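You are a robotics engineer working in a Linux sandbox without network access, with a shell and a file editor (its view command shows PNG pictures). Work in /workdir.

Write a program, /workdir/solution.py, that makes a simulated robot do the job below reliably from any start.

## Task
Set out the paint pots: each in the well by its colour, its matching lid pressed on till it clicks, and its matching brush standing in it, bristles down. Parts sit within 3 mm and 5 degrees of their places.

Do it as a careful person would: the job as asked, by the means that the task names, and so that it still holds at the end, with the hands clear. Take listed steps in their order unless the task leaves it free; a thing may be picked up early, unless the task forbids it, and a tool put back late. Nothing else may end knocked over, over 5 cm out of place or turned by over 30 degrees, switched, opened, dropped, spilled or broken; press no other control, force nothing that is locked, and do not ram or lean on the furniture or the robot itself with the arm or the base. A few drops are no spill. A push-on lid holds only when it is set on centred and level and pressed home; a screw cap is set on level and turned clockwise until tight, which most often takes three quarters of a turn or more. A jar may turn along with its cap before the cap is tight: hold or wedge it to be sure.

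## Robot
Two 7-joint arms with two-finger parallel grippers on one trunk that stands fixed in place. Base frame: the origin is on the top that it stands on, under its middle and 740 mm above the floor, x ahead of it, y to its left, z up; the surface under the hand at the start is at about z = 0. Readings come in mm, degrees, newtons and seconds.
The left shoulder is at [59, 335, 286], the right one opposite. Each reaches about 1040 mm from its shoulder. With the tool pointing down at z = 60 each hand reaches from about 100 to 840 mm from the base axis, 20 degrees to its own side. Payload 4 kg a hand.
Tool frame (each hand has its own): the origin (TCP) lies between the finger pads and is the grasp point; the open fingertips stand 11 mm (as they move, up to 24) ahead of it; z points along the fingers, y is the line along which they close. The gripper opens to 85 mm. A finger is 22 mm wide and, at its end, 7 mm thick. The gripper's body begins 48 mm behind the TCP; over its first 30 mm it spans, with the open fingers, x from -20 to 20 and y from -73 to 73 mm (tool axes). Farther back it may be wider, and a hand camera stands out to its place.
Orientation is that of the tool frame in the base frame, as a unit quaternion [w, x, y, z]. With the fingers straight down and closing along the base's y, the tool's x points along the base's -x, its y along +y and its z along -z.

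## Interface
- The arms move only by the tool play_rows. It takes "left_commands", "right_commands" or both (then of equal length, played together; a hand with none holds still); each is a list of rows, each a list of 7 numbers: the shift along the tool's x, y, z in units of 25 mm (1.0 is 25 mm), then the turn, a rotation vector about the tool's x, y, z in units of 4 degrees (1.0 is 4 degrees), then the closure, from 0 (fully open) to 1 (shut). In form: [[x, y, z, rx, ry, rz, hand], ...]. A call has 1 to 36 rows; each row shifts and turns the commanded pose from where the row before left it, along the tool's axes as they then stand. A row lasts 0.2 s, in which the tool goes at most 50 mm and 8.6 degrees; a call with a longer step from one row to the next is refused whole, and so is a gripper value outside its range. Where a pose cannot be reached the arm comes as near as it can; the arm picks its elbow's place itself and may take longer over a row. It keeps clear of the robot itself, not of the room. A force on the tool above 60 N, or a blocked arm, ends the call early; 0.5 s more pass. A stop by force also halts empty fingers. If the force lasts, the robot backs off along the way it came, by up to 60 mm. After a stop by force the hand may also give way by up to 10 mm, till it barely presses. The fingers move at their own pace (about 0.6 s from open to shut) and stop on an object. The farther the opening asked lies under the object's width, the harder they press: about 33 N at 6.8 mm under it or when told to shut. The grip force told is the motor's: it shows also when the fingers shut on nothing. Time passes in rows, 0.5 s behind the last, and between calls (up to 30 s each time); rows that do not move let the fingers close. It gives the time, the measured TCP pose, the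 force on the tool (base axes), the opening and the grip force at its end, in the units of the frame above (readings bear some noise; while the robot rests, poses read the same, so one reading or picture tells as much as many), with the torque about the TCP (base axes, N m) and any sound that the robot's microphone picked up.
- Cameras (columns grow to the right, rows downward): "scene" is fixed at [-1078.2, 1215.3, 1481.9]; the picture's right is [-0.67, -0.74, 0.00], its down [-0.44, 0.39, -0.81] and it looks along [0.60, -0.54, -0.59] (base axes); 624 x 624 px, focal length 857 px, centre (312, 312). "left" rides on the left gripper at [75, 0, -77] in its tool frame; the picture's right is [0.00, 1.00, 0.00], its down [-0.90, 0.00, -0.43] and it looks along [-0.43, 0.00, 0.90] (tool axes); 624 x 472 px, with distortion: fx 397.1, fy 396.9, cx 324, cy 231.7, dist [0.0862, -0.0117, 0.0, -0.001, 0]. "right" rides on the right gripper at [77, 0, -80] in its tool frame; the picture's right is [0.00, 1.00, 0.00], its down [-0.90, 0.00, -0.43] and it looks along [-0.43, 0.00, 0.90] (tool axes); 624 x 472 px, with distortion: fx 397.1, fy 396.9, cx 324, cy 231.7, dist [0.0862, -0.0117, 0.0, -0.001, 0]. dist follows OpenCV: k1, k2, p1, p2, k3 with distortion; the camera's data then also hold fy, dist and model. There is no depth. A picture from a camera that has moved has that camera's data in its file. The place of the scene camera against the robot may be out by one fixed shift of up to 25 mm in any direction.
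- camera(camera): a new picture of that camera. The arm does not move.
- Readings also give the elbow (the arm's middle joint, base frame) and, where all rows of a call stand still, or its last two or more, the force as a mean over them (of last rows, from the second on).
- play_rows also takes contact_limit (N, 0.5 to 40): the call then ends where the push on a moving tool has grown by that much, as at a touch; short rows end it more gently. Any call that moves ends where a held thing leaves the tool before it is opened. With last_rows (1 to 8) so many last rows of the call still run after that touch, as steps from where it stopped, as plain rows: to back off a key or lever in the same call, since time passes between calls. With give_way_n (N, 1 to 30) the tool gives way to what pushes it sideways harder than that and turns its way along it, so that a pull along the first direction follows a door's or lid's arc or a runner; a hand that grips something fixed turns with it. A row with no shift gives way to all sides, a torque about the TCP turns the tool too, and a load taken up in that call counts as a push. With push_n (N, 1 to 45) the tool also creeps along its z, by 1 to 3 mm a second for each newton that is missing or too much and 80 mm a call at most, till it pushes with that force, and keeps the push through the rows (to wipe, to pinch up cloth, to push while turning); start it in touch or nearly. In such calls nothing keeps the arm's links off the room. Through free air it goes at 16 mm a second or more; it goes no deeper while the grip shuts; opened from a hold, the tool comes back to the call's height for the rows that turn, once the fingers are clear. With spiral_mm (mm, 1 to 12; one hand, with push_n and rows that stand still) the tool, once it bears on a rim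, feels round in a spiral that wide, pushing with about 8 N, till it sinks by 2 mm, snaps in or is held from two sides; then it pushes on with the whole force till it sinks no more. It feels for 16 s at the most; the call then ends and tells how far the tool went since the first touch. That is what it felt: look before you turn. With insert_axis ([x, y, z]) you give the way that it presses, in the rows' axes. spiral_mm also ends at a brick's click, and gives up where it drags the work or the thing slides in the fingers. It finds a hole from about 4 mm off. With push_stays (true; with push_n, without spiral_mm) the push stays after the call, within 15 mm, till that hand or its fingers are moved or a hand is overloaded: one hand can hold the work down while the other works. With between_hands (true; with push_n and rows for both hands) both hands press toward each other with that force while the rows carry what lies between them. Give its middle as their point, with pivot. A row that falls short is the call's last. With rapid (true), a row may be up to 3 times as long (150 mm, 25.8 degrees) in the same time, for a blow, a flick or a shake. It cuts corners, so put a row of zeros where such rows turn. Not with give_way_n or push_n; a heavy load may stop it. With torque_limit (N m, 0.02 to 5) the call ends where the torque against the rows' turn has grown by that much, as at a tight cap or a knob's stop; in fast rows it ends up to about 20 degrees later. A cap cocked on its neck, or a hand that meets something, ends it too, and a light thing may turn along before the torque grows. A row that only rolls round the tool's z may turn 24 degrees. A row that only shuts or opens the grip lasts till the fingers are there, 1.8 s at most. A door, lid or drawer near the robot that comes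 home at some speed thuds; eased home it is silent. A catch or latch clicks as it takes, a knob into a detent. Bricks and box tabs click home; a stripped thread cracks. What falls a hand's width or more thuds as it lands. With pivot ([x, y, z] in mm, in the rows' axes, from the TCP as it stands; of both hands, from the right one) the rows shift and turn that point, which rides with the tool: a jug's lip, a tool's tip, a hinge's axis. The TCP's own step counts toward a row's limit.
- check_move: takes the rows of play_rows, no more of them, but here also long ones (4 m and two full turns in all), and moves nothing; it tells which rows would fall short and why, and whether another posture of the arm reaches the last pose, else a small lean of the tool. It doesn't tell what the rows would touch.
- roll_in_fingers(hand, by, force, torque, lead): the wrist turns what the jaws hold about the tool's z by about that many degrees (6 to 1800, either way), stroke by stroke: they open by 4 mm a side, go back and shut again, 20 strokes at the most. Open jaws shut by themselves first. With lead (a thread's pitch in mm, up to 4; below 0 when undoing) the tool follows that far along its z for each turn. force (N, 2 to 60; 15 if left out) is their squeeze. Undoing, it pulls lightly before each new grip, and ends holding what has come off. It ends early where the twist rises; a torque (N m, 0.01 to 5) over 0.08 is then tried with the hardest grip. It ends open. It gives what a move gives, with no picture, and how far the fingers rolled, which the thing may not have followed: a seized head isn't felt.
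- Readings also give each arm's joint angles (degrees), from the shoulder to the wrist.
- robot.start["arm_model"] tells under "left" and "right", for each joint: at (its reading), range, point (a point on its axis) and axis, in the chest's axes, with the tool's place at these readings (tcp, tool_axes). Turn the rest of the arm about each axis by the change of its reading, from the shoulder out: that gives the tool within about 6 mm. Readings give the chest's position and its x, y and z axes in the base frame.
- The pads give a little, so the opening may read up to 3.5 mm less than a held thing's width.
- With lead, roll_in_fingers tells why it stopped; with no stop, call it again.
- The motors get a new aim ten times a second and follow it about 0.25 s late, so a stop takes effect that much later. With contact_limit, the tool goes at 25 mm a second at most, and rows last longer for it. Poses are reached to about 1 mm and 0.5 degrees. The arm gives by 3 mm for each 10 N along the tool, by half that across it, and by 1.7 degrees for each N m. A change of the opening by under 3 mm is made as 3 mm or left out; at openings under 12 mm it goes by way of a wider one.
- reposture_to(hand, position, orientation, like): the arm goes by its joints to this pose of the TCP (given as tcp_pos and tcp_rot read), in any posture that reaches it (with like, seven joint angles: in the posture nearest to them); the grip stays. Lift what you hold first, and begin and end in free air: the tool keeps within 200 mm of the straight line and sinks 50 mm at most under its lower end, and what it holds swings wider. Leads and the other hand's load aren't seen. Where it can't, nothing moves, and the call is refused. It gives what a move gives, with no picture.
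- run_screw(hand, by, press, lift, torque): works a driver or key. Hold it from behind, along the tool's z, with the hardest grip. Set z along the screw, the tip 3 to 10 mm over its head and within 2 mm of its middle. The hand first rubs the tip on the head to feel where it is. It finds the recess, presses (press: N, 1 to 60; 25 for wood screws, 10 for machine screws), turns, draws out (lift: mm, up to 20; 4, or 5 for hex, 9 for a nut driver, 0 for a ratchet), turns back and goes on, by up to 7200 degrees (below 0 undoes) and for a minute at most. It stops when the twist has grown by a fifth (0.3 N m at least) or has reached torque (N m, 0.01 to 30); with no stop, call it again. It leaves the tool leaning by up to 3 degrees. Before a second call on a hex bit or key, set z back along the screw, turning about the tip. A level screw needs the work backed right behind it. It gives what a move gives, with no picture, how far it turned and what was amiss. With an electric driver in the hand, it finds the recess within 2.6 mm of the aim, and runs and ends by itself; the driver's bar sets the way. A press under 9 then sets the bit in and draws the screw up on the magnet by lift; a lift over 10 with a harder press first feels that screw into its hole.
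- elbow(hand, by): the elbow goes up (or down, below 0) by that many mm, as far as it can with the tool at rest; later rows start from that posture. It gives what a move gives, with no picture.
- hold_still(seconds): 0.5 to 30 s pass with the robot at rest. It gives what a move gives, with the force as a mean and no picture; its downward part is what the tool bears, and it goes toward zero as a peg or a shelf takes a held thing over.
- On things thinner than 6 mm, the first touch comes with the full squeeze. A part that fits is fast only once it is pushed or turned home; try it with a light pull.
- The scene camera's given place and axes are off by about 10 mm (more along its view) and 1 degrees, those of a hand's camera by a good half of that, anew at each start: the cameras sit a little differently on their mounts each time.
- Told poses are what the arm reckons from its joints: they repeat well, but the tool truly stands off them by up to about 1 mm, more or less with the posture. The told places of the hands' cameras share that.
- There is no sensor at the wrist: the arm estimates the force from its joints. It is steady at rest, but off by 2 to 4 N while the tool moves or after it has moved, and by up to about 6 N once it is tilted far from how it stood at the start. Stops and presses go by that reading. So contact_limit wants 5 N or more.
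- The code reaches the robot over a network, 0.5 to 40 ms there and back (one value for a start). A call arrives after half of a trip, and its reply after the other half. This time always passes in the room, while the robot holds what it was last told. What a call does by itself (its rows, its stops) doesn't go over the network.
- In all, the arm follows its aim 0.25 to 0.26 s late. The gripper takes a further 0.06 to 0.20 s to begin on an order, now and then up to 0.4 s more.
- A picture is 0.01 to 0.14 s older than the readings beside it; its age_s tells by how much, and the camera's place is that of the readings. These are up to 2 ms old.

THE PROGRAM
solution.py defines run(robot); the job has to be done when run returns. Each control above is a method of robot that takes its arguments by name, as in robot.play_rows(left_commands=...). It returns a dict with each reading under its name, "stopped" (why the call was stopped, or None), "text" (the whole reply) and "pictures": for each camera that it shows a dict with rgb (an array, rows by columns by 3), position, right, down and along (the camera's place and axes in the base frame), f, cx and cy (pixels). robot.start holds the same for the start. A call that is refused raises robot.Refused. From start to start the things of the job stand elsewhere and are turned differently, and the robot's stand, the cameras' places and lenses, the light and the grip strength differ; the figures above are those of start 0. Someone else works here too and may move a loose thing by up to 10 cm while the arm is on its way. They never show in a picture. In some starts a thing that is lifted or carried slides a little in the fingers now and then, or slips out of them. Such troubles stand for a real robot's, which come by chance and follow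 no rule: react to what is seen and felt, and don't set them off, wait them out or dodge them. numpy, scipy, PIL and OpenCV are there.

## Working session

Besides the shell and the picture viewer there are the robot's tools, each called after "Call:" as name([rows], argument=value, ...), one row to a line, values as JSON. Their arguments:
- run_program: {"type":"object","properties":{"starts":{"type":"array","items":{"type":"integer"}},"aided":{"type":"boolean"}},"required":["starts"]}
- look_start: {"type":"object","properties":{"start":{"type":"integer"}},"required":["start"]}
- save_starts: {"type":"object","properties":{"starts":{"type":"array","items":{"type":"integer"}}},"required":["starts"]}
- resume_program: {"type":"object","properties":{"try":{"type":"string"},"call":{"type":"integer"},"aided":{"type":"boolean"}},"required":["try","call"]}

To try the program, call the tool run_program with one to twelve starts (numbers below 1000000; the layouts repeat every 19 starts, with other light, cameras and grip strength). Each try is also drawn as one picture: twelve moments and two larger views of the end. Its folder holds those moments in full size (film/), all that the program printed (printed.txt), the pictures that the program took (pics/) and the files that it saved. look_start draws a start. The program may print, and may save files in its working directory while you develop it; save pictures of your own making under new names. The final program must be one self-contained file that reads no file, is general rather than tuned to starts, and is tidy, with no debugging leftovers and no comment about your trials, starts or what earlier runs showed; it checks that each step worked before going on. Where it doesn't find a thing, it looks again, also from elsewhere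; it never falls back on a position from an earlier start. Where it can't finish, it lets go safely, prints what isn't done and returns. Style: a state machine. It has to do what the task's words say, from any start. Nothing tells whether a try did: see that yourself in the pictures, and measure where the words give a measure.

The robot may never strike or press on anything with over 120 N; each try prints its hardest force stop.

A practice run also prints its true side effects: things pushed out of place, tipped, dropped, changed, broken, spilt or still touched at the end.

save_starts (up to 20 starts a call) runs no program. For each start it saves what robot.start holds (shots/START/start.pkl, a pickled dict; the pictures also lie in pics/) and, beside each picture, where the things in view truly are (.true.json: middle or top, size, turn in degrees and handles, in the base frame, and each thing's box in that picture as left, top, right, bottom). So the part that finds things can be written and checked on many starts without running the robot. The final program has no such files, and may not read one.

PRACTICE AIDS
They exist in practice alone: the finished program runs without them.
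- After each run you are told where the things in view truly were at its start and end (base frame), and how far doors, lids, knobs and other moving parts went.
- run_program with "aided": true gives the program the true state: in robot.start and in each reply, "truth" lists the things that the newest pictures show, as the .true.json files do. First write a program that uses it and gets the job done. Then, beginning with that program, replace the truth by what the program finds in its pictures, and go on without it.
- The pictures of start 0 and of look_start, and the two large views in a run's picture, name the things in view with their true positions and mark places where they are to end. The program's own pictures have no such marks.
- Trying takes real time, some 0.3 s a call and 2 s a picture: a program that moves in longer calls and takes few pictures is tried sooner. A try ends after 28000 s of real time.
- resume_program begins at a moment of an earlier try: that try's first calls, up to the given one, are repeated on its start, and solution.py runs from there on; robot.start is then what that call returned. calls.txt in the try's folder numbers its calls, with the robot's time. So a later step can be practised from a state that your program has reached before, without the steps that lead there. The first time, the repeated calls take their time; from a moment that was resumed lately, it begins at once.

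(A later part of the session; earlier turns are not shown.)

```bash
cd /workdir; cat dev/s3_plan.py dev/s5_body.py
```

```text
# ---------------------------------------------------------------- planning of grasps, views and paths

TRAVEL_HEIGHT = 80.0        # hand and load stay above this between their errands
BACK_OFF = 45.0             # the straight way along the fingers to and from a grasp
SIGHT_LEAN = 19.5           # the lean, against the fingers, of the camera's best line of sight


@dataclass
class Hold:
    """A way to hold a part: where along its axis, how deep in the fingers, and the openings for it."""
    along: float
    depth: float
    cost: float
    width: float        # of the part there
    squeeze: float      # the opening asked for to hold it
    opening: float      # the opening on the way to it and from it


HOLDS = {
    "pot": [Hold(*place, 50, 46, 74) for place in ((20, 0, 0.0), (20, -6, 0.3), (8, -6, 1.0))],
    "lid": [Hold(16, *place, 56.7, 50, 76) for place in ((-4, 0.0), (-9, 0.2), (-14.5, 0.4), (-16, 0.9))],
    "brush": [Hold(*place, 11, 0, 32) for place in ((22, -11, 0.0), (62, -11, 0.6), (0, -11, 0.8), (22, -21, 1.0), (45, -21, 1.2))],
}
SPARE_HOLDS = {                                         # these serve only to lay a part aside
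    "pot": [Hold(*place, 1.5, 50, 46, 59) for place in ((20, -16), (0, -16), (-8, -6), (-20, -6))],
    "lid": [Hold(16, -16, 1.5, 56.7, 50, 64), Hold(16, -19, 3.0, 56.7, 50, 64), Hold(-6, -15, 2.0, 17.6, 8, 27), Hold(-6, -20, 2.5, 17.6, 8, 27)],
    "brush": [Hold(along, -21, 1.5, 11, 0, 22) for along in (62, 22, -20, -45)],
}
LEANS = np.arange(-135, 136, 15)                        # of the fingers against the part's axis
LEAN_COST = {"pot": 1 / 20, "lid": 1 / 15, "brush": 1 / 45}


@dataclass
class Reach:
    """A pose of the TCP at a part, and the free poses (with their postures) from which it is reached."""
    position: np.ndarray
    axes: np.ndarray
    hover: np.ndarray           # for the empty hand
    hover_angles: np.ndarray
    lifted: np.ndarray          # for the hand with the part in it
    lifted_angles: np.ndarray
    cost: float


@dataclass
class Plan:
    hand: str
    hold: Hold
    held: Pose                  # the part in the tool's axes
    pick: Reach
    target: Pose
    cost: float
    aside: bool = False         # whether the target is a stop on the way to the part's place


def held_pose(hold, lean):
    axis = tool_axes(0.0, lean)[2]
    return Pose(-hold.along * axis - hold.depth * UP, axis)


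def fits(kind, hold, held):
    """Whether the open hand gets to its hold without touching the part."""
    spheres = hand_spheres(hold.opening)
    way = -np.outer(np.arange(0.0, BACK_OFF, 5.0), UP)
    return hand_clearance(way, np.tile(np.eye(3), (len(way), 1, 1)), spheres, part_solids(kind, held)).min() > 0


def load_spheres(kind, held):
    points = part_points(kind, held)
    return np.c_[points, np.full(len(points), 1.5)]


def rise_needed(position, axes, spheres):
    """How far each pose has to be raised to bring all spheres to the travel height."""
    lowest = (position[:, None, 2] + axes[:, 2] @ spheres[:, :3].T - spheres[:, 3]).min(axis=1)
    return np.maximum(TRAVEL_HEIGHT + SOFT_GAP - lowest, 0)


def reaches(arm, kind, hold, held, pose, solids):
    """All ways, cheapest first, in which an arm can hold a part that is at pose and leave it there."""
    level = tool_axes(np.arange(0.0, 360.0, 10.0), np.degrees(np.arctan2(held.axis[0], -held.axis[2])))
    axes = swing(UP, pose.axis) @ level @ swing(held.axis, level[0, 2])
    axes = axes[axes[:, 2, 2] < 0.3]
    if not len(axes):
        return []
    position = pose.centre - axes @ held.centre
    opened, shut = hand_spheres(hold.opening), hand_spheres(hold.width)
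    back = position - BACK_OFF * axes[:, :, 2]
    hover = back + np.outer(rise_needed(back, axes, opened), UP)
    lifted = position + np.outer(rise_needed(position, axes, np.vstack([shut, load_spheres(kind, held)])), UP)
    gap = np.full(len(axes), SOFT_GAP)
    for share in (0.0, 1.0, 0.5, 0.25, 0.75):
        for a, b, spheres in ((position, lifted, shut), (position, back, opened), (back, hover, opened)):
            k = np.flatnonzero(gap > 0)
            if not len(k):
                return []
            gap[k] = np.minimum(gap[k], hand_clearance(a[k] + share * (b[k] - a[k]), axes[k], spheres, solids))
    wrist = opened[opened[:, 2] < -60]
    angles, cost = np.zeros((len(gap), 7)), crowding(gap)
    angles[k], posture_cost = arm.postures(position[k], axes[k], wrist, solids)
    cost[k] += posture_cost
    k = np.flatnonzero(np.isfinite(cost))
    if not len(k):
        return []
    free = []
    for place in (hover[k], lifted[k]):
        above = arm.follow(arm.follow(angles[k], (position[k] + place) / 2, axes[k]), place, axes[k])
        cost[k] += 0.3 * (arm.strain(above) + crowding(arm.clearance(above, wrist, solids)))
        free += [place, above]
    found = [Reach(*row) for row in zip(position[k], axes[k], *free, cost[k]) if np.isfinite(row[-1])]
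    return sorted(found, key=lambda reach: reach.cost)


def effort(a, b):
    """The cost of going from one posture to another."""
    return np.abs(a - b).max(axis=-1) / 150


def plan_move(arms, obstacles, kind, holds, pose, targets, limit=np.inf):
    """The cheapest grasp, by either arm, that takes a part from pose to one of the targets (pose, cost)."""
    choices = [(abs(lean) * LEAN_COST[kind] + hold.cost, lean, hold) for lean in LEANS for hold in holds]
    best = None
    for base, lean, hold in sorted(choices, key=lambda choice: choice[0]):
        held = held_pose(hold, lean)
        for hand, arm in arms.items():
            picks = reaches(arm, kind, hold, held, pose, obstacles[hand]) if base < limit and fits(kind, hold, held) else []
            for target, extra in targets:
                if not picks or base + picks[0].cost + extra > limit:
                    continue
                for place, pick in product(reaches(arm, kind, hold, held, target, obstacles[hand]), picks):
                    cost = base + pick.cost + extra + place.cost + effort(pick.lifted_angles, place.lifted_angles)
                    if cost < limit:
                        best, limit = Plan(hand, hold, held, pick, target, cost), cost
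    return best


def viewpoints(arm, target, distance, solids, slants):
    """Postures in which the hand's camera looks at a point: angles, view directions, yaws and costs."""
    yaw, slant = grid(np.arange(0.0, 360.0, 15.0), np.array(slants, float))
    axes = tool_axes(yaw, SIGHT_LEAN - slant)
    direction = -axes @ tool_axes(0.0, SIGHT_LEAN)[2]
    position = target - distance * direction - axes @ CAMERA_PLACE
    angles, cost = arm.postures(position, axes, hand_spheres(FULL_OPENING), solids)
    keep = np.isfinite(cost)
    return angles[keep], direction[keep], yaw[keep], cost[keep]


def find_path(arm, start, goal, spheres, solids, rng):
    """Postures that lead from start to goal, in straight lines in joint space (None if none is found)."""
    if arm.clearance(goal[None], spheres, solids)[0] < -25:
        return None
    need = min(9.0, arm.clearance(np.array([start, goal]), spheres, []).min()) - 1
    gaps = [arm.clearance(np.array([start, goal]), spheres, [solid]).min() for solid in solids]
    solids = [Eased(solid, max(need + 1 - gap, 0)) for solid, gap in zip(solids, gaps)]

    def free(a, b):
        coarse = np.linspace(a, b, 9)
        tcp, tool, points, _ = arm.forward(coarse)
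        marks = np.stack([tcp + 100 * tool[:, :, k] for k in range(3)] + [points[:, 3], points[:, 5]])
        count = int(np.linalg.norm(np.diff(marks, axis=1), axis=2).sum(axis=1).max() / 10) + 2
        return all(arm.clearance(q, spheres, solids).min() >= need for q in (coarse, np.linspace(a, b, count)))

    if free(start, goal):
        return [goal]
    nodes = [np.array([start, goal])]
    tcp, tool, _, _ = arm.forward(nodes[0])
    for height in range(40, 281, 40):
        nodes.append(arm.follow(nodes[-1], tcp + height * UP, tool))
    for shift in np.transpose(grid([-70.0, 0.0, 70.0], [-70.0, 0.0, 70.0], [0.0, 70.0])):
        nodes.append(arm.follow(nodes[0], tcp + shift, tool))
        nodes.append(arm.follow(nodes[-1], tcp + 2 * shift, tool))
    for spread in (6, 15, 30, 50):
        ends = np.vstack(nodes[:8])
        mix = rng.random((60, 1))
        nodes.append(mix * ends[0::2][rng.integers(8, size=60)] + (1 - mix) * ends[1::2][rng.integers(8, size=60)]
                     + rng.normal(0, spread, (60, 7)))
    nodes = np.vstack(nodes + [STOWED])
    good = (arm.clearance(nodes, spheres, solids) >= need) & np.isfinite(arm.strain(nodes))
    good[:2] = True
    nodes = nodes[good]
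    tcp = arm.forward(nodes)[0]
    length = (np.linalg.norm(nodes[:, None] - nodes, axis=2) + np.linalg.norm(tcp[:, None] - tcp, axis=2) / 5 + 15)
    checked = set()
    for _ in range(400):
        total, previous = dijkstra(length, indices=1, return_predecessors=True)
        if not np.isfinite(total[0]):
            break
        route = [0]
        while route[-1] != 1:
            route.append(previous[route[-1]])
        for a, b in zip(route, route[1:]):
            if (a, b) not in checked and not free(nodes[a], nodes[b]):
                length[a, b] = length[b, a] = 0
                break
            checked.add((a, b))
        else:
            return list(nodes[route[1:]])
    return None


def short_legs(arm, start, goal, longest):
    """Cuts a line in joint space into legs along which the TCP hardly strays from a straight line."""
    tcp = arm.forward(np.linspace(start, goal, 9))[0]
    strays = np.linalg.norm(tcp - np.linspace(tcp[0], tcp[-1], 9), axis=1).max()
    if strays < 120 and tcp[:, 2].min() > tcp[[0, -1], 2].min() - 30 and np.abs(goal - start).max() < longest:
        return [goal]
    middle = (start + goal) / 2
    return short_legs(arm, start, middle, longest) + short_legs(arm, middle, goal, longest)
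# ---------------------------------------------------------------- the robot

class Setback(Exception):
    """A step did not go as planned; the state machine looks again and starts the step anew."""


class NoWay(Setback):
    """An arm found no way to where it was to go."""


class Body:
    """The robot's readings, and its moves, which are checked against what is known of the scene."""

    def __init__(self, robot, scene):
        self.robot, self.scene = robot, scene
        self.readings = dict(robot.start)
        self.arms = {hand: Arm(robot.start, hand) for hand in HANDS}
        self.aim = {hand: FULL_OPENING for hand in HANDS}       # the opening that was last asked for
        self.goal = {hand: None for hand in HANDS}              # the pose that was last asked for
        self.load = {hand: None for hand in HANDS}              # (key, pose in the tool's axes)
        self.cameras = {hand: Camera() for hand in HANDS}
        self.clicked = False                                    # whether a click was heard since this was cleared
        self.rng = np.random.default_rng(0)

    def call(self, control, **arguments):
        try:
            self.readings.update(getattr(self.robot, control)(**arguments))
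        except self.robot.Refused as refusal:
            raise NoWay(f"{control} was refused: {refusal}") from refusal
        self.clicked |= any(sound in self.readings["text"] for sound in ("snap", "click"))

    def pose(self, hand):
        w, x, y, z = self.readings[hand + "_tcp_rot"]
        return np.array(self.readings[hand + "_tcp_pos"], float), Rotation.from_quat([x, y, z, w]).as_matrix()

    def angles(self, hand):
        return np.array(self.readings[hand + "_joint angles"], float)

    def opening(self, hand):
        return self.readings[hand + "_gripper_width"]

    def force(self, hand):
        return np.array(self.readings[hand + "_ft_force"], float)

    def holds(self, hand):
        return self.readings[hand + "_grip_force"] > 3 and self.opening(hand) > 5

    def other_arm(self, hand):
        other = other_hand(hand)
        return self.arms[other].solids(self.angles(other))

    def obstacles(self, hand):
        """Everything that a travelling hand has to keep clear of."""
        carried = [self.load[hand][0]] if self.load[hand] else []
        swaying = [Cylinder(pose.centre, pose.at(88), 16) for key, pose in self.scene.parts.items() if key[0] == "brush" and pose.tilt() < 20]
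        return self.scene.room(TRAVEL_HEIGHT) + self.scene.things(without=carried) + swaying + self.other_arm(hand)

    def spheres(self, hand):
        spheres = hand_spheres(self.opening(hand))
        if self.load[hand]:
            (kind, _), held = self.load[hand]
            spheres = np.vstack([spheres, load_spheres(kind, held)])
        return spheres

    def rows(self, hand, rows, **options):
        """Plays rows of (shift, turn) in mm and degrees.  Tells whether they ran to their end."""
        commands = [[*map(float, np.r_[row[:3] / 25, row[3:] / 4]), 1 - self.aim[hand] / FULL_OPENING] for row in rows]
        self.call("play_rows", **{hand + "_commands": commands}, **options)
        if self.readings["stopped"] or "push_n" in options:
            self.goal[hand] = None
        return not self.readings["stopped"]

    def grip(self, hand, opening):
        self.aim[hand] = opening
        self.rows(hand, np.zeros((1, 6)))

    def slide(self, hand, position, axes=None, step=15.0, **options):
        """Moves the TCP in a straight line.  Tells whether it got there."""
        here, now = self.pose(hand)
        if self.goal[hand] and np.linalg.norm(self.goal[hand][0] - here) < 2:
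            here, now = self.goal[hand]
        self.goal[hand] = position, now if axes is None else axes
        twist = Rotation.from_matrix(now.T @ self.goal[hand][1]).as_rotvec(degrees=True)
        count = int(min(max(np.linalg.norm(position - here) / step, np.linalg.norm(twist) / 4), 35)) + 1
        frames = now @ turn(twist, np.arange(count) / count)
        ran = self.rows(hand, np.c_[(position - here) @ frames, np.tile(twist, (count, 1))] / count, **options)
        return ran and np.linalg.norm(self.pose(hand)[0] - position) < 3

    def move(self, hand, position, axes=None, gently=False):
        """A slide that has to get there."""
        if not (self.feel if gently else self.slide)(hand, position, axes):
            raise Setback(f"the {hand} hand fell short of its aim: {self.readings['stopped'] or 'out of reach'}")

    def feel(self, hand, position, axes=None):
        """Slides until the tool meets something.  Tells whether it got to its aim.

        The force reading drifts as the arm moves, so a stop counts only if a second push gets no further.
        """
        for _ in range(4):
            before = self.pose(hand)[0]
            self.slide(hand, position, axes, step=5, contact_limit=6)
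            gone, left = (np.linalg.norm(self.pose(hand)[0] - point) for point in (before, position))
            if left < 3 or gone < 3 or (self.load[hand] and not self.holds(hand)):
                break
        return left < 3

    def rise(self, hand):
        """Lifts a hand, with what it holds, straight up to the travel height."""
        for _ in range(3):
            position, axes = self.pose(hand)
            height = rise_needed(position[None], axes[None], self.spheres(hand))[0]
            if height < 3 or self.slide(hand, position + height * UP):
                return

    def let_go(self, hand, opening):
        """Opens the fingers and draws them back."""
        self.load[hand] = None
        self.grip(hand, opening)
        position, axes = self.pose(hand)
        self.slide(hand, position - BACK_OFF * axes[:, 2])
        self.rise(hand)

    def leg(self, hand, angles, position, axes):
        """Moves an arm by its joints.  Tells whether the robot took the order."""
        x, y, z, w = Rotation.from_matrix(axes).as_quat().tolist()
        try:
            self.call("reposture_to", hand=hand, position=position.tolist(), orientation=[w, x, y, z], like=angles.tolist())
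        except NoWay:
            return False
        self.goal[hand] = position, axes
        if self.readings["stopped"]:
            raise Setback(f"the {hand} arm was stopped: {self.readings['stopped']}")
        return True

    def route(self, hand, goal):
        """Postures that lead an arm to a goal, if need be by way of the stowed one (None if none are found)."""
        def path(start, end):
            return find_path(self.arms[hand], start, end, self.spheres(hand), self.obstacles(hand), self.rng)

        direct = path(self.angles(hand), goal)
        if direct or goal is STOWED or self.is_stowed(hand):
            return direct
        out, back = path(self.angles(hand), STOWED), path(STOWED, goal)
        return out and back and out + back

    def travel(self, hand, goal, position=None, axes=None):
        """Takes an arm to a posture along a free path; position and axes fix its last pose exactly."""
        arm = self.arms[hand]
        for longest in (150, 60, 25):
            now, path = self.angles(hand), self.route(hand, goal)
            if path is None:
                continue
            stops = [stop for a, b in zip([now] + path, path) for stop in short_legs(arm, a, b, longest)]
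            tcp, tool, _, _ = arm.forward(np.array(stops))
            if position is not None:
                tcp[-1], tool[-1] = position, axes
            if all(self.leg(hand, *stop) for stop in zip(stops, tcp, tool)):
                return
        raise NoWay(f"no free path for the {hand} arm")

    def is_stowed(self, hand):
        return np.abs(self.angles(hand) - STOWED).max() <= 5

    def stow(self, hand):
        """Takes an arm up and out of the way, after the other one if that hinders it."""
        try:
            if not self.is_stowed(hand):
                self.travel(hand, STOWED)
        except NoWay:
            self.travel(other_hand(hand), STOWED)
            self.travel(hand, STOWED)

    def picture(self, hand):
        self.call("hold_still", seconds=0.5)
        shot = self.robot.camera(camera=hand)["pictures"][hand]
        arms = self.other_arm(hand) + self.arms[hand].solids(self.angles(hand))[:2]
        return Picture(shot, self.cameras[hand], *self.pose(hand), self.opening(hand), arms)

    def look(self, hand, target, distance, slants=(0, 12, 25, 38), yaw=None, unlike=(), without=(), avoid=()):
        """Takes a picture of a point (None if the hand finds no place for that).

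        yaw is the wanted turn of the hand, unlike are directions of view to keep away from, without
        the parts that may be at the point, and avoid further solids to keep clear of.
        """
        target = np.array(target, float)
        angles, direction, yaws, cost = viewpoints(self.arms[hand], target, distance, self.obstacles(hand) + list(avoid), slants)
        screens = self.scene.room()[1:] + self.scene.things(without) + self.other_arm(hand) + [self.arms[hand].column]
        cost = cost + 2 * effort(angles, self.angles(hand)) + np.abs(angle(direction, -UP) - slants[0]) / 20
        cost += 5 * ~in_sight(target - distance * direction, target - 20 * direction, screens)
        if yaw is not None:
            cost += np.abs((yaws - yaw + 180) % 360 - 180) / 8
        for other in unlike:
            cost += np.maximum(45 - angle(direction, other), 0) / 5
        for k in np.argsort(cost)[:3]:
            try:
                self.travel(hand, angles[k])
            except NoWay:
                continue
            if self.aim[hand] != FULL_OPENING:
                self.grip(hand, FULL_OPENING)
            return self.picture(hand)
        return None


def other_hand(hand):
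    return HANDS[1 - HANDS.index(hand)]
```

```bash
cd /workdir; cat dev/s6_job.py
```

```text
# ---------------------------------------------------------------- the job

# Points on the table that each hand looks at to map it (y toward the hand's own side).
MAP_POINTS = ((110, 130), (210, 400), (430, 330), (520, 60), (700, 300), (290, 0))
TRAY_VIEWS = ((380, 95), (340, 165), (240, -130), (230, 150), (230, 25))       # distance and yaw
ENTRY = {"pot": 26.0, "lid": 15.0, "brush": 67.0}       # the height over its place at which a part is lined up
SLACK = {"pot": 9.0, "lid": 4.5, "brush": 15.0}         # stopped this short of its place, it is in its seat
SHORT = {"pot": [0.0], "lid": [0.0], "brush": [0.0, 12.0, 24.0]}    # heights over its place to let it go at
LAID = {"pot": [(31, 0), (27, 90)], "lid": [(24, 0), (24, 60)], "brush": [(18, 90)]}    # heights and tilts to lay it aside at
TRIES = 6               # for each part
SEEN, SURE = 0.65, 0.8  # the shares of an outline that have to be borne out, and that leave no doubt
PRESS_HOLD = Hold(22.5, -fingertip(38), 0, 38, 38, 42)      # the fingertips on a lid's flat ring
STAND_HOLD = Hold(52, 0, 0, 11, 9, 52)                      # the fingers round the end of a standing brush


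class State(Enum):
    CALIBRATE = auto()
    MAP = auto()
    CHOOSE = auto()
    SEARCH = auto()
    FIND = auto()
    PICK = auto()
    CARRY = auto()
    INSERT = auto()
    RELEASE = auto()
    PRESS = auto()
    STAND = auto()
    CHECK = auto()
    LAY = auto()
    RECOVER = auto()
    REVIEW = auto()
    END = auto()


FINISH = {"pot": State.CHECK, "lid": State.PRESS, "brush": State.STAND}     # what follows once a part is in its seat


def name(key):
    return f"{key[1]} {key[0]}" if key else "table"


def in_seat(kind, pose, home):
    """Whether a part is so near its place that it need not be taken again."""
    along = -36.0 if kind == "brush" else 0.0           # where a brush passes through the lid
    offset = pose.at(along) - home.at(along)
    return np.linalg.norm(offset[:2]) < (6 if kind == "brush" else 3) and abs(offset[2]) < 4 and pose.tilt() < (12 if kind == "brush" else 5)


def in_place(kind, pose, home, slack=0.0):
    """Whether a part is as it should end.  A brush shows its lean best at its top."""
    middle, top = (np.linalg.norm((pose.at(along) - home.centre)[:2]) for along in (0, 80))
    return in_seat(kind, pose, home) and (kind != "brush" or (middle < 2.4 + slack and top < 3.6 + 1.5 * slack))


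class Job:
    """The state machine.  Each state is the method of its name, and returns the next state."""

    def __init__(self, robot):
        self.scene = Scene()
        self.body = Body(robot, self.scene)
        self.key = self.plan = self.hand = self.witness = None
        self.survey, self.views = [], []        # the latest pictures of the table, and of the part in work
        self.fumbles = 0                        # setbacks since the part in work was taken
        self.clicked = set()
        self.tries, self.alarms, self.presses, self.visits = Counter(), Counter(), Counter(), Counter()
        self.calibrated = False

    def run(self):
        state = State.CALIBRATE
        while state is not State.END and self.visits[State.RECOVER] < 60:
            self.visits[state] += 1
            try:
                state = getattr(self, state.name.lower())()
            except Setback as setback:
                print(f"{state.name.lower()} {name(self.key)}: {setback}")
                state = State.RECOVER
        self.end()

    # ------------------------------------------------------------ getting to know the table

    def calibrate(self):
        """Finds the tray, and from it how each hand's camera sits."""
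        body, scene = self.body, self.scene
        for hand in HANDS:
            body.slide(hand, np.r_[body.pose(hand)[0][:2], 360.0], step=30)
        places = []
        for hand in HANDS:
            side = body.arms[hand].side
            body.stow(other_hand(hand))
            for x, y in ((290, 0), (290, 140), (290, -140), (420, 0), (170, 0)):
                picture = body.look(hand, (x, y, 0) if scene.tray is None else on_table(scene.tray, UP), 450, (0, 12, 25), 30 * side)
                if picture and find_tray(picture, scene):
                    break
            else:
                raise Setback("the tray is not in sight")
            pictures = [picture]
            for distance, yaw in TRAY_VIEWS:
                picture = body.look(hand, on_table(scene.tray, (-10, 0, TRAY_TOP)), distance, (0, 12, 25), yaw * side)
                if picture:
                    pictures.append(picture)
                    agreement = calibrate(pictures, scene, [20, 20, 3])
            if len(pictures) < 4 or agreement.min() < 0.5:
                raise Setback(f"the {hand} camera's pictures of the tray do not agree")
            places.append(scene.tray)
        scene.tray, self.calibrated = np.mean(places, axis=0), True
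        return State.MAP

    def map(self):
        """Looks over the whole table, and notes the furniture and the loose parts."""
        body, scene, pictures = self.body, self.scene, []
        for hand in sorted(HANDS, key=body.is_stowed):
            body.stow(other_hand(hand))
            pictures += [body.look(hand, (x, y * body.arms[hand].side, 0), 480) for x, y in MAP_POINTS]
        self.survey = [picture for picture in pictures if picture]
        find_furniture(self.survey, scene)
        for place in (scene.rest, scene.block):
            if place is not None:
                self.survey += self.look_at(on_table(place, (0, 0, 30)), 400)
        if any(place is None for place in (scene.rest, scene.block, scene.leaflet)):
            self.look_further()
        find_furniture(self.survey, scene)
        loose = [key for key in product(KINDS, COLOURS) if key not in scene.done]
        for key in loose:
            scene.parts.pop(key, None)
        for least in (0.85, SEEN - 0.1):
            for key in [key for key in loose if key not in scene.parts]:
                pose, score = self.best_pose(key, self.survey)
                if score > least:
                    scene.parts[key] = pose
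        return State.CHOOSE

    def look_further(self):
        """Adds pictures of the whole table from other places."""
        for y, x in product((560, 190, -190, -560), (120, 360, 600)):
            target = np.array([x, y, 0.0]) + self.body.rng.uniform(-50, 50, 3) * [1, 1, 0]
            self.survey += self.look_at(target, 430, slants=(25, 12, 38, 0), unlike=[p.axes[2] for p in nearest(self.survey, target)[:1]])

    def look_at(self, target, distance, **options):
        """A list with a picture of a point, by the nearer hand if it can; empty if neither can."""
        for hand in sorted(HANDS, key=lambda h: -self.body.arms[h].side * target[1] + 100 * self.body.is_stowed(h)):
            self.body.stow(other_hand(hand))
            picture = self.body.look(hand, target, distance, **options)
            if picture:
                return [picture]
        return []

    def view_part(self, point):
        """Adds a close picture of the part in work, from a new direction."""
        self.views += self.look_at(point, 270, slants=(25, 12, 38, 0), without=[(kind, self.key[1]) for kind in KINDS],
                                   unlike=[picture.axes[2] for picture in self.views])

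    def best_pose(self, key, pictures, anyhow=False):
        """Where the pictures show a part, and how well: at rest, in its seat, or anyhow, as after a fall."""
        found = [locate(key, pictures, self.scene)]
        if found[0][1] < 0.85 and self.tries[key]:
            pose, score = seated(key, pictures, self.scene)
            if score > 0 and in_seat(key[0], pose, self.scene.home(key)):
                found.append((pose, score))
        if anyhow and all(score < SURE for _, score in found):
            found.append(locate(key, pictures, self.scene, anyhow))
        return max(found, key=lambda result: result[1])

    def alarmed(self, picture):
        """Whether a picture calls for a new map.  One part's turn gives rise to two at the most."""
        if self.alarms[self.key] >= 2 or not shows_change(picture, self.scene):
            return False
        self.alarms[self.key] += 1
        self.tries[self.key] -= 1
        print("something on the table has moved")
        return True

    # ------------------------------------------------------------ finding a part and taking it

    def choose(self):
        """All pots come first, then the lids, then the brushes.  A part that gave trouble waits its turn."""
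        done = self.scene.done
        for below, kind in zip((None,) + KINDS, KINDS):
            ready = [(kind, colour) for colour in COLOURS if (kind, colour) not in done
                     and self.tries[kind, colour] < TRIES and (below is None or (below, colour) in done)]
            if ready:
                self.key = min(ready, key=lambda key: self.tries[key] // 3)
                self.tries[self.key] += 1
                return State.FIND if self.key in self.scene.parts else State.SEARCH
        return State.REVIEW

    def search(self):
        """Looks for a part that is not on the map, however it lies, wherever its colour shows."""
        scene, key = self.scene, self.key
        for further in (False, True):
            if further:
                self.look_further()
            for point in traces(key, self.survey, scene)[:3]:
                self.views = []
                for _ in range(3):
                    self.view_part(point)
                pose, score = self.best_pose(key, self.views, anyhow=True)
                if score > SEEN:
                    scene.parts[key] = pose
                    return State.FIND
        self.tries[key] += 1
        raise Setback("it is not in sight")

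    def find(self):
        """Looks closely at the part, from more sides if there is any doubt, and plans its move."""
        scene, key = self.scene, self.key
        self.views, self.witness = [], None
        for count in range(1, 5):
            known = scene.parts[key]
            self.view_part(known.centre)
            pose, score = self.best_pose(key, self.views, anyhow=count == 3)
            if score > SEEN:
                scene.parts[key] = settled(key[0], pose)
                steady = np.linalg.norm(pose.centre - known.centre) < 5 and angle(pose.axis, known.axis) < 10
                if steady and (count >= 3 or (score > SURE and count >= min(self.tries[key], 2))):
                    break
        else:
            raise Setback("it is not where it was seen")
        if self.alarmed(self.views[-1]):
            return State.MAP
        if in_seat(key[0], pose, scene.home(key)) and self.presses[key] < 2:
            return FINISH[key[0]]
        self.plan = self.plan_home(scene.parts[key]) or self.plan_aside()
        if self.plan is None:
            raise Setback("no grasp takes it to its place")
        self.hand = self.plan.hand
        return State.PICK

    def solids_for(self, hand):
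        """What a hand has to keep clear of as it works at the part."""
        return self.scene.room() + self.scene.things([self.key]) + self.body.arms[other_hand(hand)].solids(STOWED)

    def plan_home(self, pose, limit=np.inf):
        kind, home = self.key[0], self.scene.home(self.key)
        targets = [(home.raised(height), height / 8) for height in SHORT[kind]]
        return plan_move(self.body.arms, {hand: self.solids_for(hand) for hand in HANDS}, kind, HOLDS[kind], pose, targets, limit)

    def free_places(self):
        """Poses in which the part can be laid down, with room round it, on either side of the table."""
        x, y = grid(np.arange(180.0, 560.0, 20.0), np.arange(-460.0, 461.0, 20.0))
        spots = np.c_[x, y, np.full(len(x), 20.0)]
        solids = self.solids_for("left")[1:] + [self.body.arms["left"].column]
        merit = distance_to(solids, spots, 170.0) - 0.15 * np.hypot(x - 380, np.abs(y) - 200) - 1000 * ~self.scene.on_top(spots, 110)
        best = [np.argmax(merit - 1000 * (side * y < 0)) for side in (1, -1)]
        return [Pose(np.array([x[k], y[k], height]), turn(UP, yaw) @ turn([0, 1, 0], tilt) @ UP)
                for height, tilt in LAID[self.key[0]] for k in best for yaw in (range(0, 360, 30) if tilt else [0])]

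    def plan_aside(self):
        """A move that lays the part on the table so that a second one can take it to its place."""
        kind = self.key[0]
        onward = [(pose, self.plan_home(pose.raised(-part_points(kind, pose)[:, 2].min()), 9.0)) for pose in self.free_places()]
        plan = plan_move(self.body.arms, {hand: self.solids_for(hand) for hand in HANDS}, kind, HOLDS[kind] + SPARE_HOLDS[kind],
                         self.scene.parts[self.key], [(pose, plan.cost) for pose, plan in onward if plan])
        return plan and replace(plan, aside=True)

    def pick(self):
        body, scene, key, plan, hand = self.body, self.scene, self.key, self.plan, self.hand
        body.stow(other_hand(hand))
        body.travel(hand, plan.pick.hover_angles, plan.pick.hover, plan.pick.axes)
        body.grip(hand, plan.hold.opening)
        picture, known = body.picture(hand), scene.parts[key]
        if self.alarmed(picture):
            return State.MAP
        pose, score = measure(key, known, self.views + [picture], scene.things([key]), [4, 4, 3, 3, 3], 12)
        if score < SEEN or np.linalg.norm(pose.centre - known.centre) > 6:
            raise Setback("it is not where it was seen")
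        pose = scene.parts[key] = settled(key[0], pose)
        axes = swing(known.axis, pose.axis) @ plan.pick.axes
        position = pose.centre - axes @ plan.held.centre
        body.move(hand, position - BACK_OFF * axes[:, 2], axes)
        if not body.feel(hand, position, axes):
            body.let_go(hand, plan.hold.opening)
            raise Setback("the fingers met something on their way to it")
        body.grip(hand, plan.hold.squeeze)
        if not body.holds(hand) or abs(body.opening(hand) - plan.hold.width) > 7:
            body.let_go(hand, plan.hold.opening)
            raise Setback("the fingers did not get it")
        held = scene.parts.pop(key).seen_from(*body.pose(hand))
        body.load[hand] = key, Pose(held.centre * [1, 0, 1], unit(held.axis * [1, 0, 1]))
        self.fumbles, self.presses[key], body.clicked = 0, 0, False
        body.rise(hand)
        if not body.holds(hand):
            raise Setback("it did not come up with the hand")
        return State.LAY if plan.aside else State.CARRY

    # ------------------------------------------------------------ setting it in its place

    def carried(self):
        return self.body.load[self.hand][1].carried_to(*self.body.pose(self.hand))

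    def take_over(self, targets):
        """Takes the held part to above the handiest of the targets.  Returns that and the way to it."""
        body, hand = self.body, self.hand
        held, here, solids = body.load[hand][1], body.angles(hand), self.solids_for(hand)
        ways = [(way.cost + effort(here, way.lifted_angles) + target.tilt() / 30, target, way) for target in targets
                for way in reaches(body.arms[hand], self.key[0], self.plan.hold, held, target, solids)]
        if not ways:
            raise Setback("it cannot be set down as it is held")
        _, target, way = min(ways, key=lambda choice: choice[0])
        body.stow(other_hand(hand))
        body.travel(hand, way.lifted_angles, way.lifted, way.axes)
        return target, way

    def carry(self):
        """Takes the part to above its place, and measures how it sits in the fingers."""
        for _ in range(3):
            before = self.body.load[self.hand][1]
            _, way = self.take_over([self.plan.target])
            if self.key[0] == "brush":
                self.post_witness(way)
            self.inspect()
            held = self.body.load[self.hand][1]
            if np.linalg.norm(held.centre - before.centre) < 6 and angle(held.axis, before.axis) < 6:
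                break
        return State.INSERT

    def post_witness(self, way):
        """Sets the other hand where its camera sees the brush's tip and the lid, across the fingers."""
        body, arm = self.body, self.body.arms[self.hand]
        low = arm.follow(way.lifted_angles[None], way.position[None], way.axes[None])[0]
        back = arm.follow(low[None], way.hover[None], way.axes[None])[0]
        ahead = np.cross(UP, way.axes[:, 1])
        picture = body.look(other_hand(self.hand), self.scene.well(self.key[1], 95), 260, (55, 45, 65),
                            unlike=[side * ahead - 0.7 * UP for side in (-1, 1)], without=[("lid", self.key[1])],
                            avoid=arm.solids(low) + arm.solids(back))
        self.witness = other_hand(self.hand) if picture else None

    def inspect(self):
        """Measures, against the tray, where the held part is, and notes how it sits in the fingers."""
        body, scene, key, hand = self.body, self.scene, self.key, self.hand
        if not body.holds(hand):
            raise Setback("it has slipped out of the fingers")
        expected, (tcp, tool), best = self.carried(), body.pose(hand), (None, 0.0)
        pictures = [body.picture(viewer) for viewer in (hand, self.witness) if viewer]
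        for picture in pictures:
            picture.arms = []
            register(picture, scene, scene.things() + part_solids(key[0], expected))
        squeeze = max(1 - body.opening(hand) / self.plan.hold.width, 0) if key[0] == "lid" else 0.0
        for pivot, drop in product((0, 10, -10, 22, -22, 40, -40), (0, 7, 14)):
            grip, swung = tcp - self.plan.hold.depth * tool[:, 2], turn(tool[:, 1], pivot)
            guess = Pose(grip + swung @ (expected.centre - grip), swung @ expected.axis).raised(-drop)
            found = measure(key, guess, pictures, scene.things(), [3, 3, 3, 5, 1], 16, tool[:, 1], squeeze)
            best = max(best, found, key=lambda result: result[1])
            if best[1] > 0.7:
                break
        if best[1] < 0.5:
            raise Setback("it cannot be made out in the fingers")
        body.load[hand] = key, best[0].seen_from(tcp, tool)

    def bring(self, wanted):
        """The pose of the tool that puts the held part at the wanted pose."""
        held, axes = self.body.load[self.hand][1], self.body.pose(self.hand)[1]
        axes = swing(axes @ held.axis, wanted.axis) @ axes
        return wanted.centre - axes @ held.centre, axes

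    def insert(self):
        """Lines the part up just over its seat, and lowers it in by feel."""
        body, key, hand, target = self.body, self.key, self.hand, self.plan.target
        over = self.scene.home(key).raised(ENTRY[key[0]])
        for _ in range(4):
            body.move(hand, *self.bring(over), gently=True)
            self.inspect()
            if np.linalg.norm(self.carried().centre - over.centre) < 2 and self.carried().tilt() < 2.5:
                break
        body.move(hand, *self.bring(over.raised(-3)))
        body.feel(hand, *self.bring(target.raised(-0.5 if key[0] == "brush" else -2)))
        if body.holds(hand) and self.carried().centre[2] > target.centre[2] + SLACK[key[0]]:
            axis = body.pose(hand)[1].T @ -UP
            body.rows(hand, np.zeros((3, 6)), push_n=9, spiral_mm=4, insert_axis=axis.tolist())
            body.feel(hand, body.pose(hand)[0] + (target.centre[2] - self.carried().centre[2]) * UP)
        if not body.holds(hand):
            raise Setback("it has slipped out of the fingers")
        if self.carried().centre[2] > target.centre[2] + SLACK[key[0]]:
            raise Setback("it does not go in")
        return State.RELEASE

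    def release(self):
        body, key = self.body, self.key
        self.scene.parts[key] = self.scene.home(key)
        body.let_go(self.hand, self.plan.hold.opening)
        if self.witness:
            body.stow(self.witness)
        if key[0] == "lid" and body.clicked:
            self.clicked.add(key)
        self.views = [body.picture(self.hand)] if key[0] == "pot" else []
        return FINISH[key[0]]

    def hover(self, hold, height, closing=0 * UP):
        """Takes a hand, fingers down, over the part in its seat, and adds a picture of the part.

        The fingers are to close along the level direction closing, if one is given.  Returns the part's
        pose, and the pose of the tool that has the hold at the height over the part's place.
        """
        body, scene, key = self.body, self.scene, self.key
        ways = [(way.cost + 3 * effort(body.angles(hand), way.hover_angles) + 30 * abs(way.axes[:, 0] @ closing), hand, way)
                for hand in HANDS for way in reaches(body.arms[hand], key[0], hold, held_pose(hold, 0),
                                                     scene.home(key).raised(height), self.solids_for(hand))]
        if not ways:
            raise Setback("no hand gets over it")
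        _, self.hand, way = min(ways, key=lambda choice: choice[0])
        body.stow(other_hand(self.hand))
        body.travel(self.hand, way.hover_angles, way.hover, way.axes)
        body.grip(self.hand, max(body.aim[self.hand], 52))
        self.views.append(body.picture(self.hand))
        shift = register(self.views[-1], scene, scene.part_solids())
        pose, score = seated(key, self.views, scene)
        if score < 0.5 or not in_seat(key[0], pose, scene.home(key)):
            raise Setback("it does not sit centred and level in its place")
        return pose, way.position - shift, way.axes

    def press(self):
        """Presses the lid home with the fingertips, straight from above, until it clicks."""
        body, key, self.views = self.body, self.key, []
        if key not in self.clicked:
            self.presses[key] += 1
            _, position, axes = self.hover(PRESS_HOLD, 5)
            hand, body.clicked = self.hand, False
            body.grip(hand, PRESS_HOLD.squeeze)
            body.move(hand, position, axes)
            body.slide(hand, position - 12 * UP, step=3, contact_limit=6)
            for force in (22, 34, 45):
                if not body.clicked:
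                    body.rows(hand, np.zeros((8, 6)), push_n=force)
            body.let_go(hand, PRESS_HOLD.opening)
            if not body.clicked:
                raise Setback("it did not click")
            self.clicked.add(key)
            self.views = [body.picture(hand)]
        return State.CHECK

    def stand(self):
        """Sets a leaning brush upright: the fingers close on it along its lean, and ease off again."""
        body, scene, key = self.body, self.scene, self.key
        home, clear = scene.home(key), 27.0
        for _ in range(8):
            self.views = []
            pose, _, axes = self.hover(STAND_HOLD, clear)
            if not in_place("brush", pose, home, -0.7):
                pose, _, _ = self.hover(STAND_HOLD, clear, axes[:, 0])
            if in_place("brush", pose, home):
                scene.parts[key] = pose
                scene.done.add(key)
                return State.CHOOSE
            pose, position, axes = self.hover(STAND_HOLD, clear, unit(pose.axis * [1, 1, 0]))
            hand, lean = self.hand, unit(pose.axis * [1, 1, 0])
            foot, top = ((pose.at(along) - home.centre) * [1, 1, 0] for along in (-80, 80))
            position = position + unit(foot) * min(np.linalg.norm(foot), 1.2)
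            axes = swing(axes[:, 1], lean * np.sign(axes[:, 1] @ lean)) @ axes
            body.move(hand, position + BACK_OFF * UP, axes)
            body.grip(hand, min(2 * np.linalg.norm(top) + 20, 70))
            body.move(hand, position - clear * UP, axes, gently=True)
            body.grip(hand, STAND_HOLD.squeeze)
            body.grip(hand, STAND_HOLD.width + 1.5)
            body.let_go(hand, STAND_HOLD.opening)
            body.move(hand, position + BACK_OFF * UP)
        raise Setback("it does not stay upright")

    def is_home(self, key):
        """Whether the latest pictures show a part in its place."""
        pose, score = seated(key, self.views, self.scene)
        return score > 0.5 and in_place(key[0], pose, self.scene.home(key), 1.2)

    def check(self):
        scene, key = self.scene, self.key
        for _ in range(3):
            for picture in self.views[-1:]:
                register(picture, scene, scene.part_solids())
            if self.is_home(key):
                scene.parts[key] = scene.home(key)
                scene.done.add(key)
                return State.CHOOSE
            self.view_part(scene.home(key).centre)
        raise Setback("it is not seen in its place")

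    # ------------------------------------------------------------ when things go wrong, and the end

    def lay(self):
        """Lays the held part on the table, to be taken anew."""
        body, hand = self.body, self.hand
        self.witness = None
        target, _ = self.take_over([self.plan.target] if self.plan.aside and not self.fumbles else self.free_places())
        with suppress(Setback):
            self.inspect()
            body.move(hand, *self.bring(target.raised(40)), gently=True)
        self.scene.parts[self.key] = self.set_down(hand)
        self.tries[self.key] -= self.plan.aside and self.visits[State.LAY] < 8
        return State.CHOOSE

    def set_down(self, hand):
        """Lowers what a hand holds until it meets something, and lets it go.  Returns where it was left."""
        body = self.body
        body.feel(hand, body.pose(hand)[0] * [1, 1, 0])
        pose = self.carried()
        body.let_go(hand, self.plan.hold.opening)
        return pose

    def recover(self):
        """A part that is still in the fingers gets a second try and is then laid down; else all is mapped anew."""
        body, hand = self.body, self.hand
        if not self.calibrated:
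            return State.CALIBRATE if self.visits[State.CALIBRATE] < 3 else State.END
        if hand and body.load[hand] and body.holds(hand):
            self.fumbles += 1
            if self.fumbles < 4:
                body.rise(hand)
                return State.CARRY if self.fumbles == 1 and not self.plan.aside else State.LAY
            self.set_down(hand)
        for hand in HANDS:
            body.load[hand] = None
            body.rise(hand)
        return State.MAP

    def review(self):
        """Looks at all that was set out once more.  What is not in its place goes back into work."""
        scene, self.views = self.scene, []
        for y in (90, 90, -90, -90):
            self.views += self.look_at(on_table(scene.tray, (0, y, 90)), 330, slants=(45, 38, 55, 25), without=list(scene.done),
                                       unlike=[picture.axes[2] for picture in self.views[-1:]])
        for picture in self.views:
            register(picture, scene, scene.part_solids())
        amiss = set()
        for colour in COLOURS:          # a part that is in its place hides those under it, and vouches for them
            stack = [(kind, colour) for kind in KINDS[::-1] if (kind, colour) in scene.done]
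            amiss.update(takewhile(lambda key: not self.is_home(key), stack))
        for key in amiss:
            print(f"the {name(key)} needs another look")
        scene.done -= amiss
        return State.CHOOSE if amiss and self.visits[State.REVIEW] < 4 else State.END

    def end(self):
        body = self.body
        for hand in sorted(HANDS, key=lambda h: not body.load[h]):
            with suppress(Setback):
                if body.load[hand]:
                    self.set_down(hand)
                body.stow(hand)
        undone = [name(key) for key in product(KINDS, COLOURS) if key not in self.scene.done]
        print("Not done: " + ", ".join(undone) if undone else "All four paint pots are set out.")


def run(robot):
    Job(robot).run()
```

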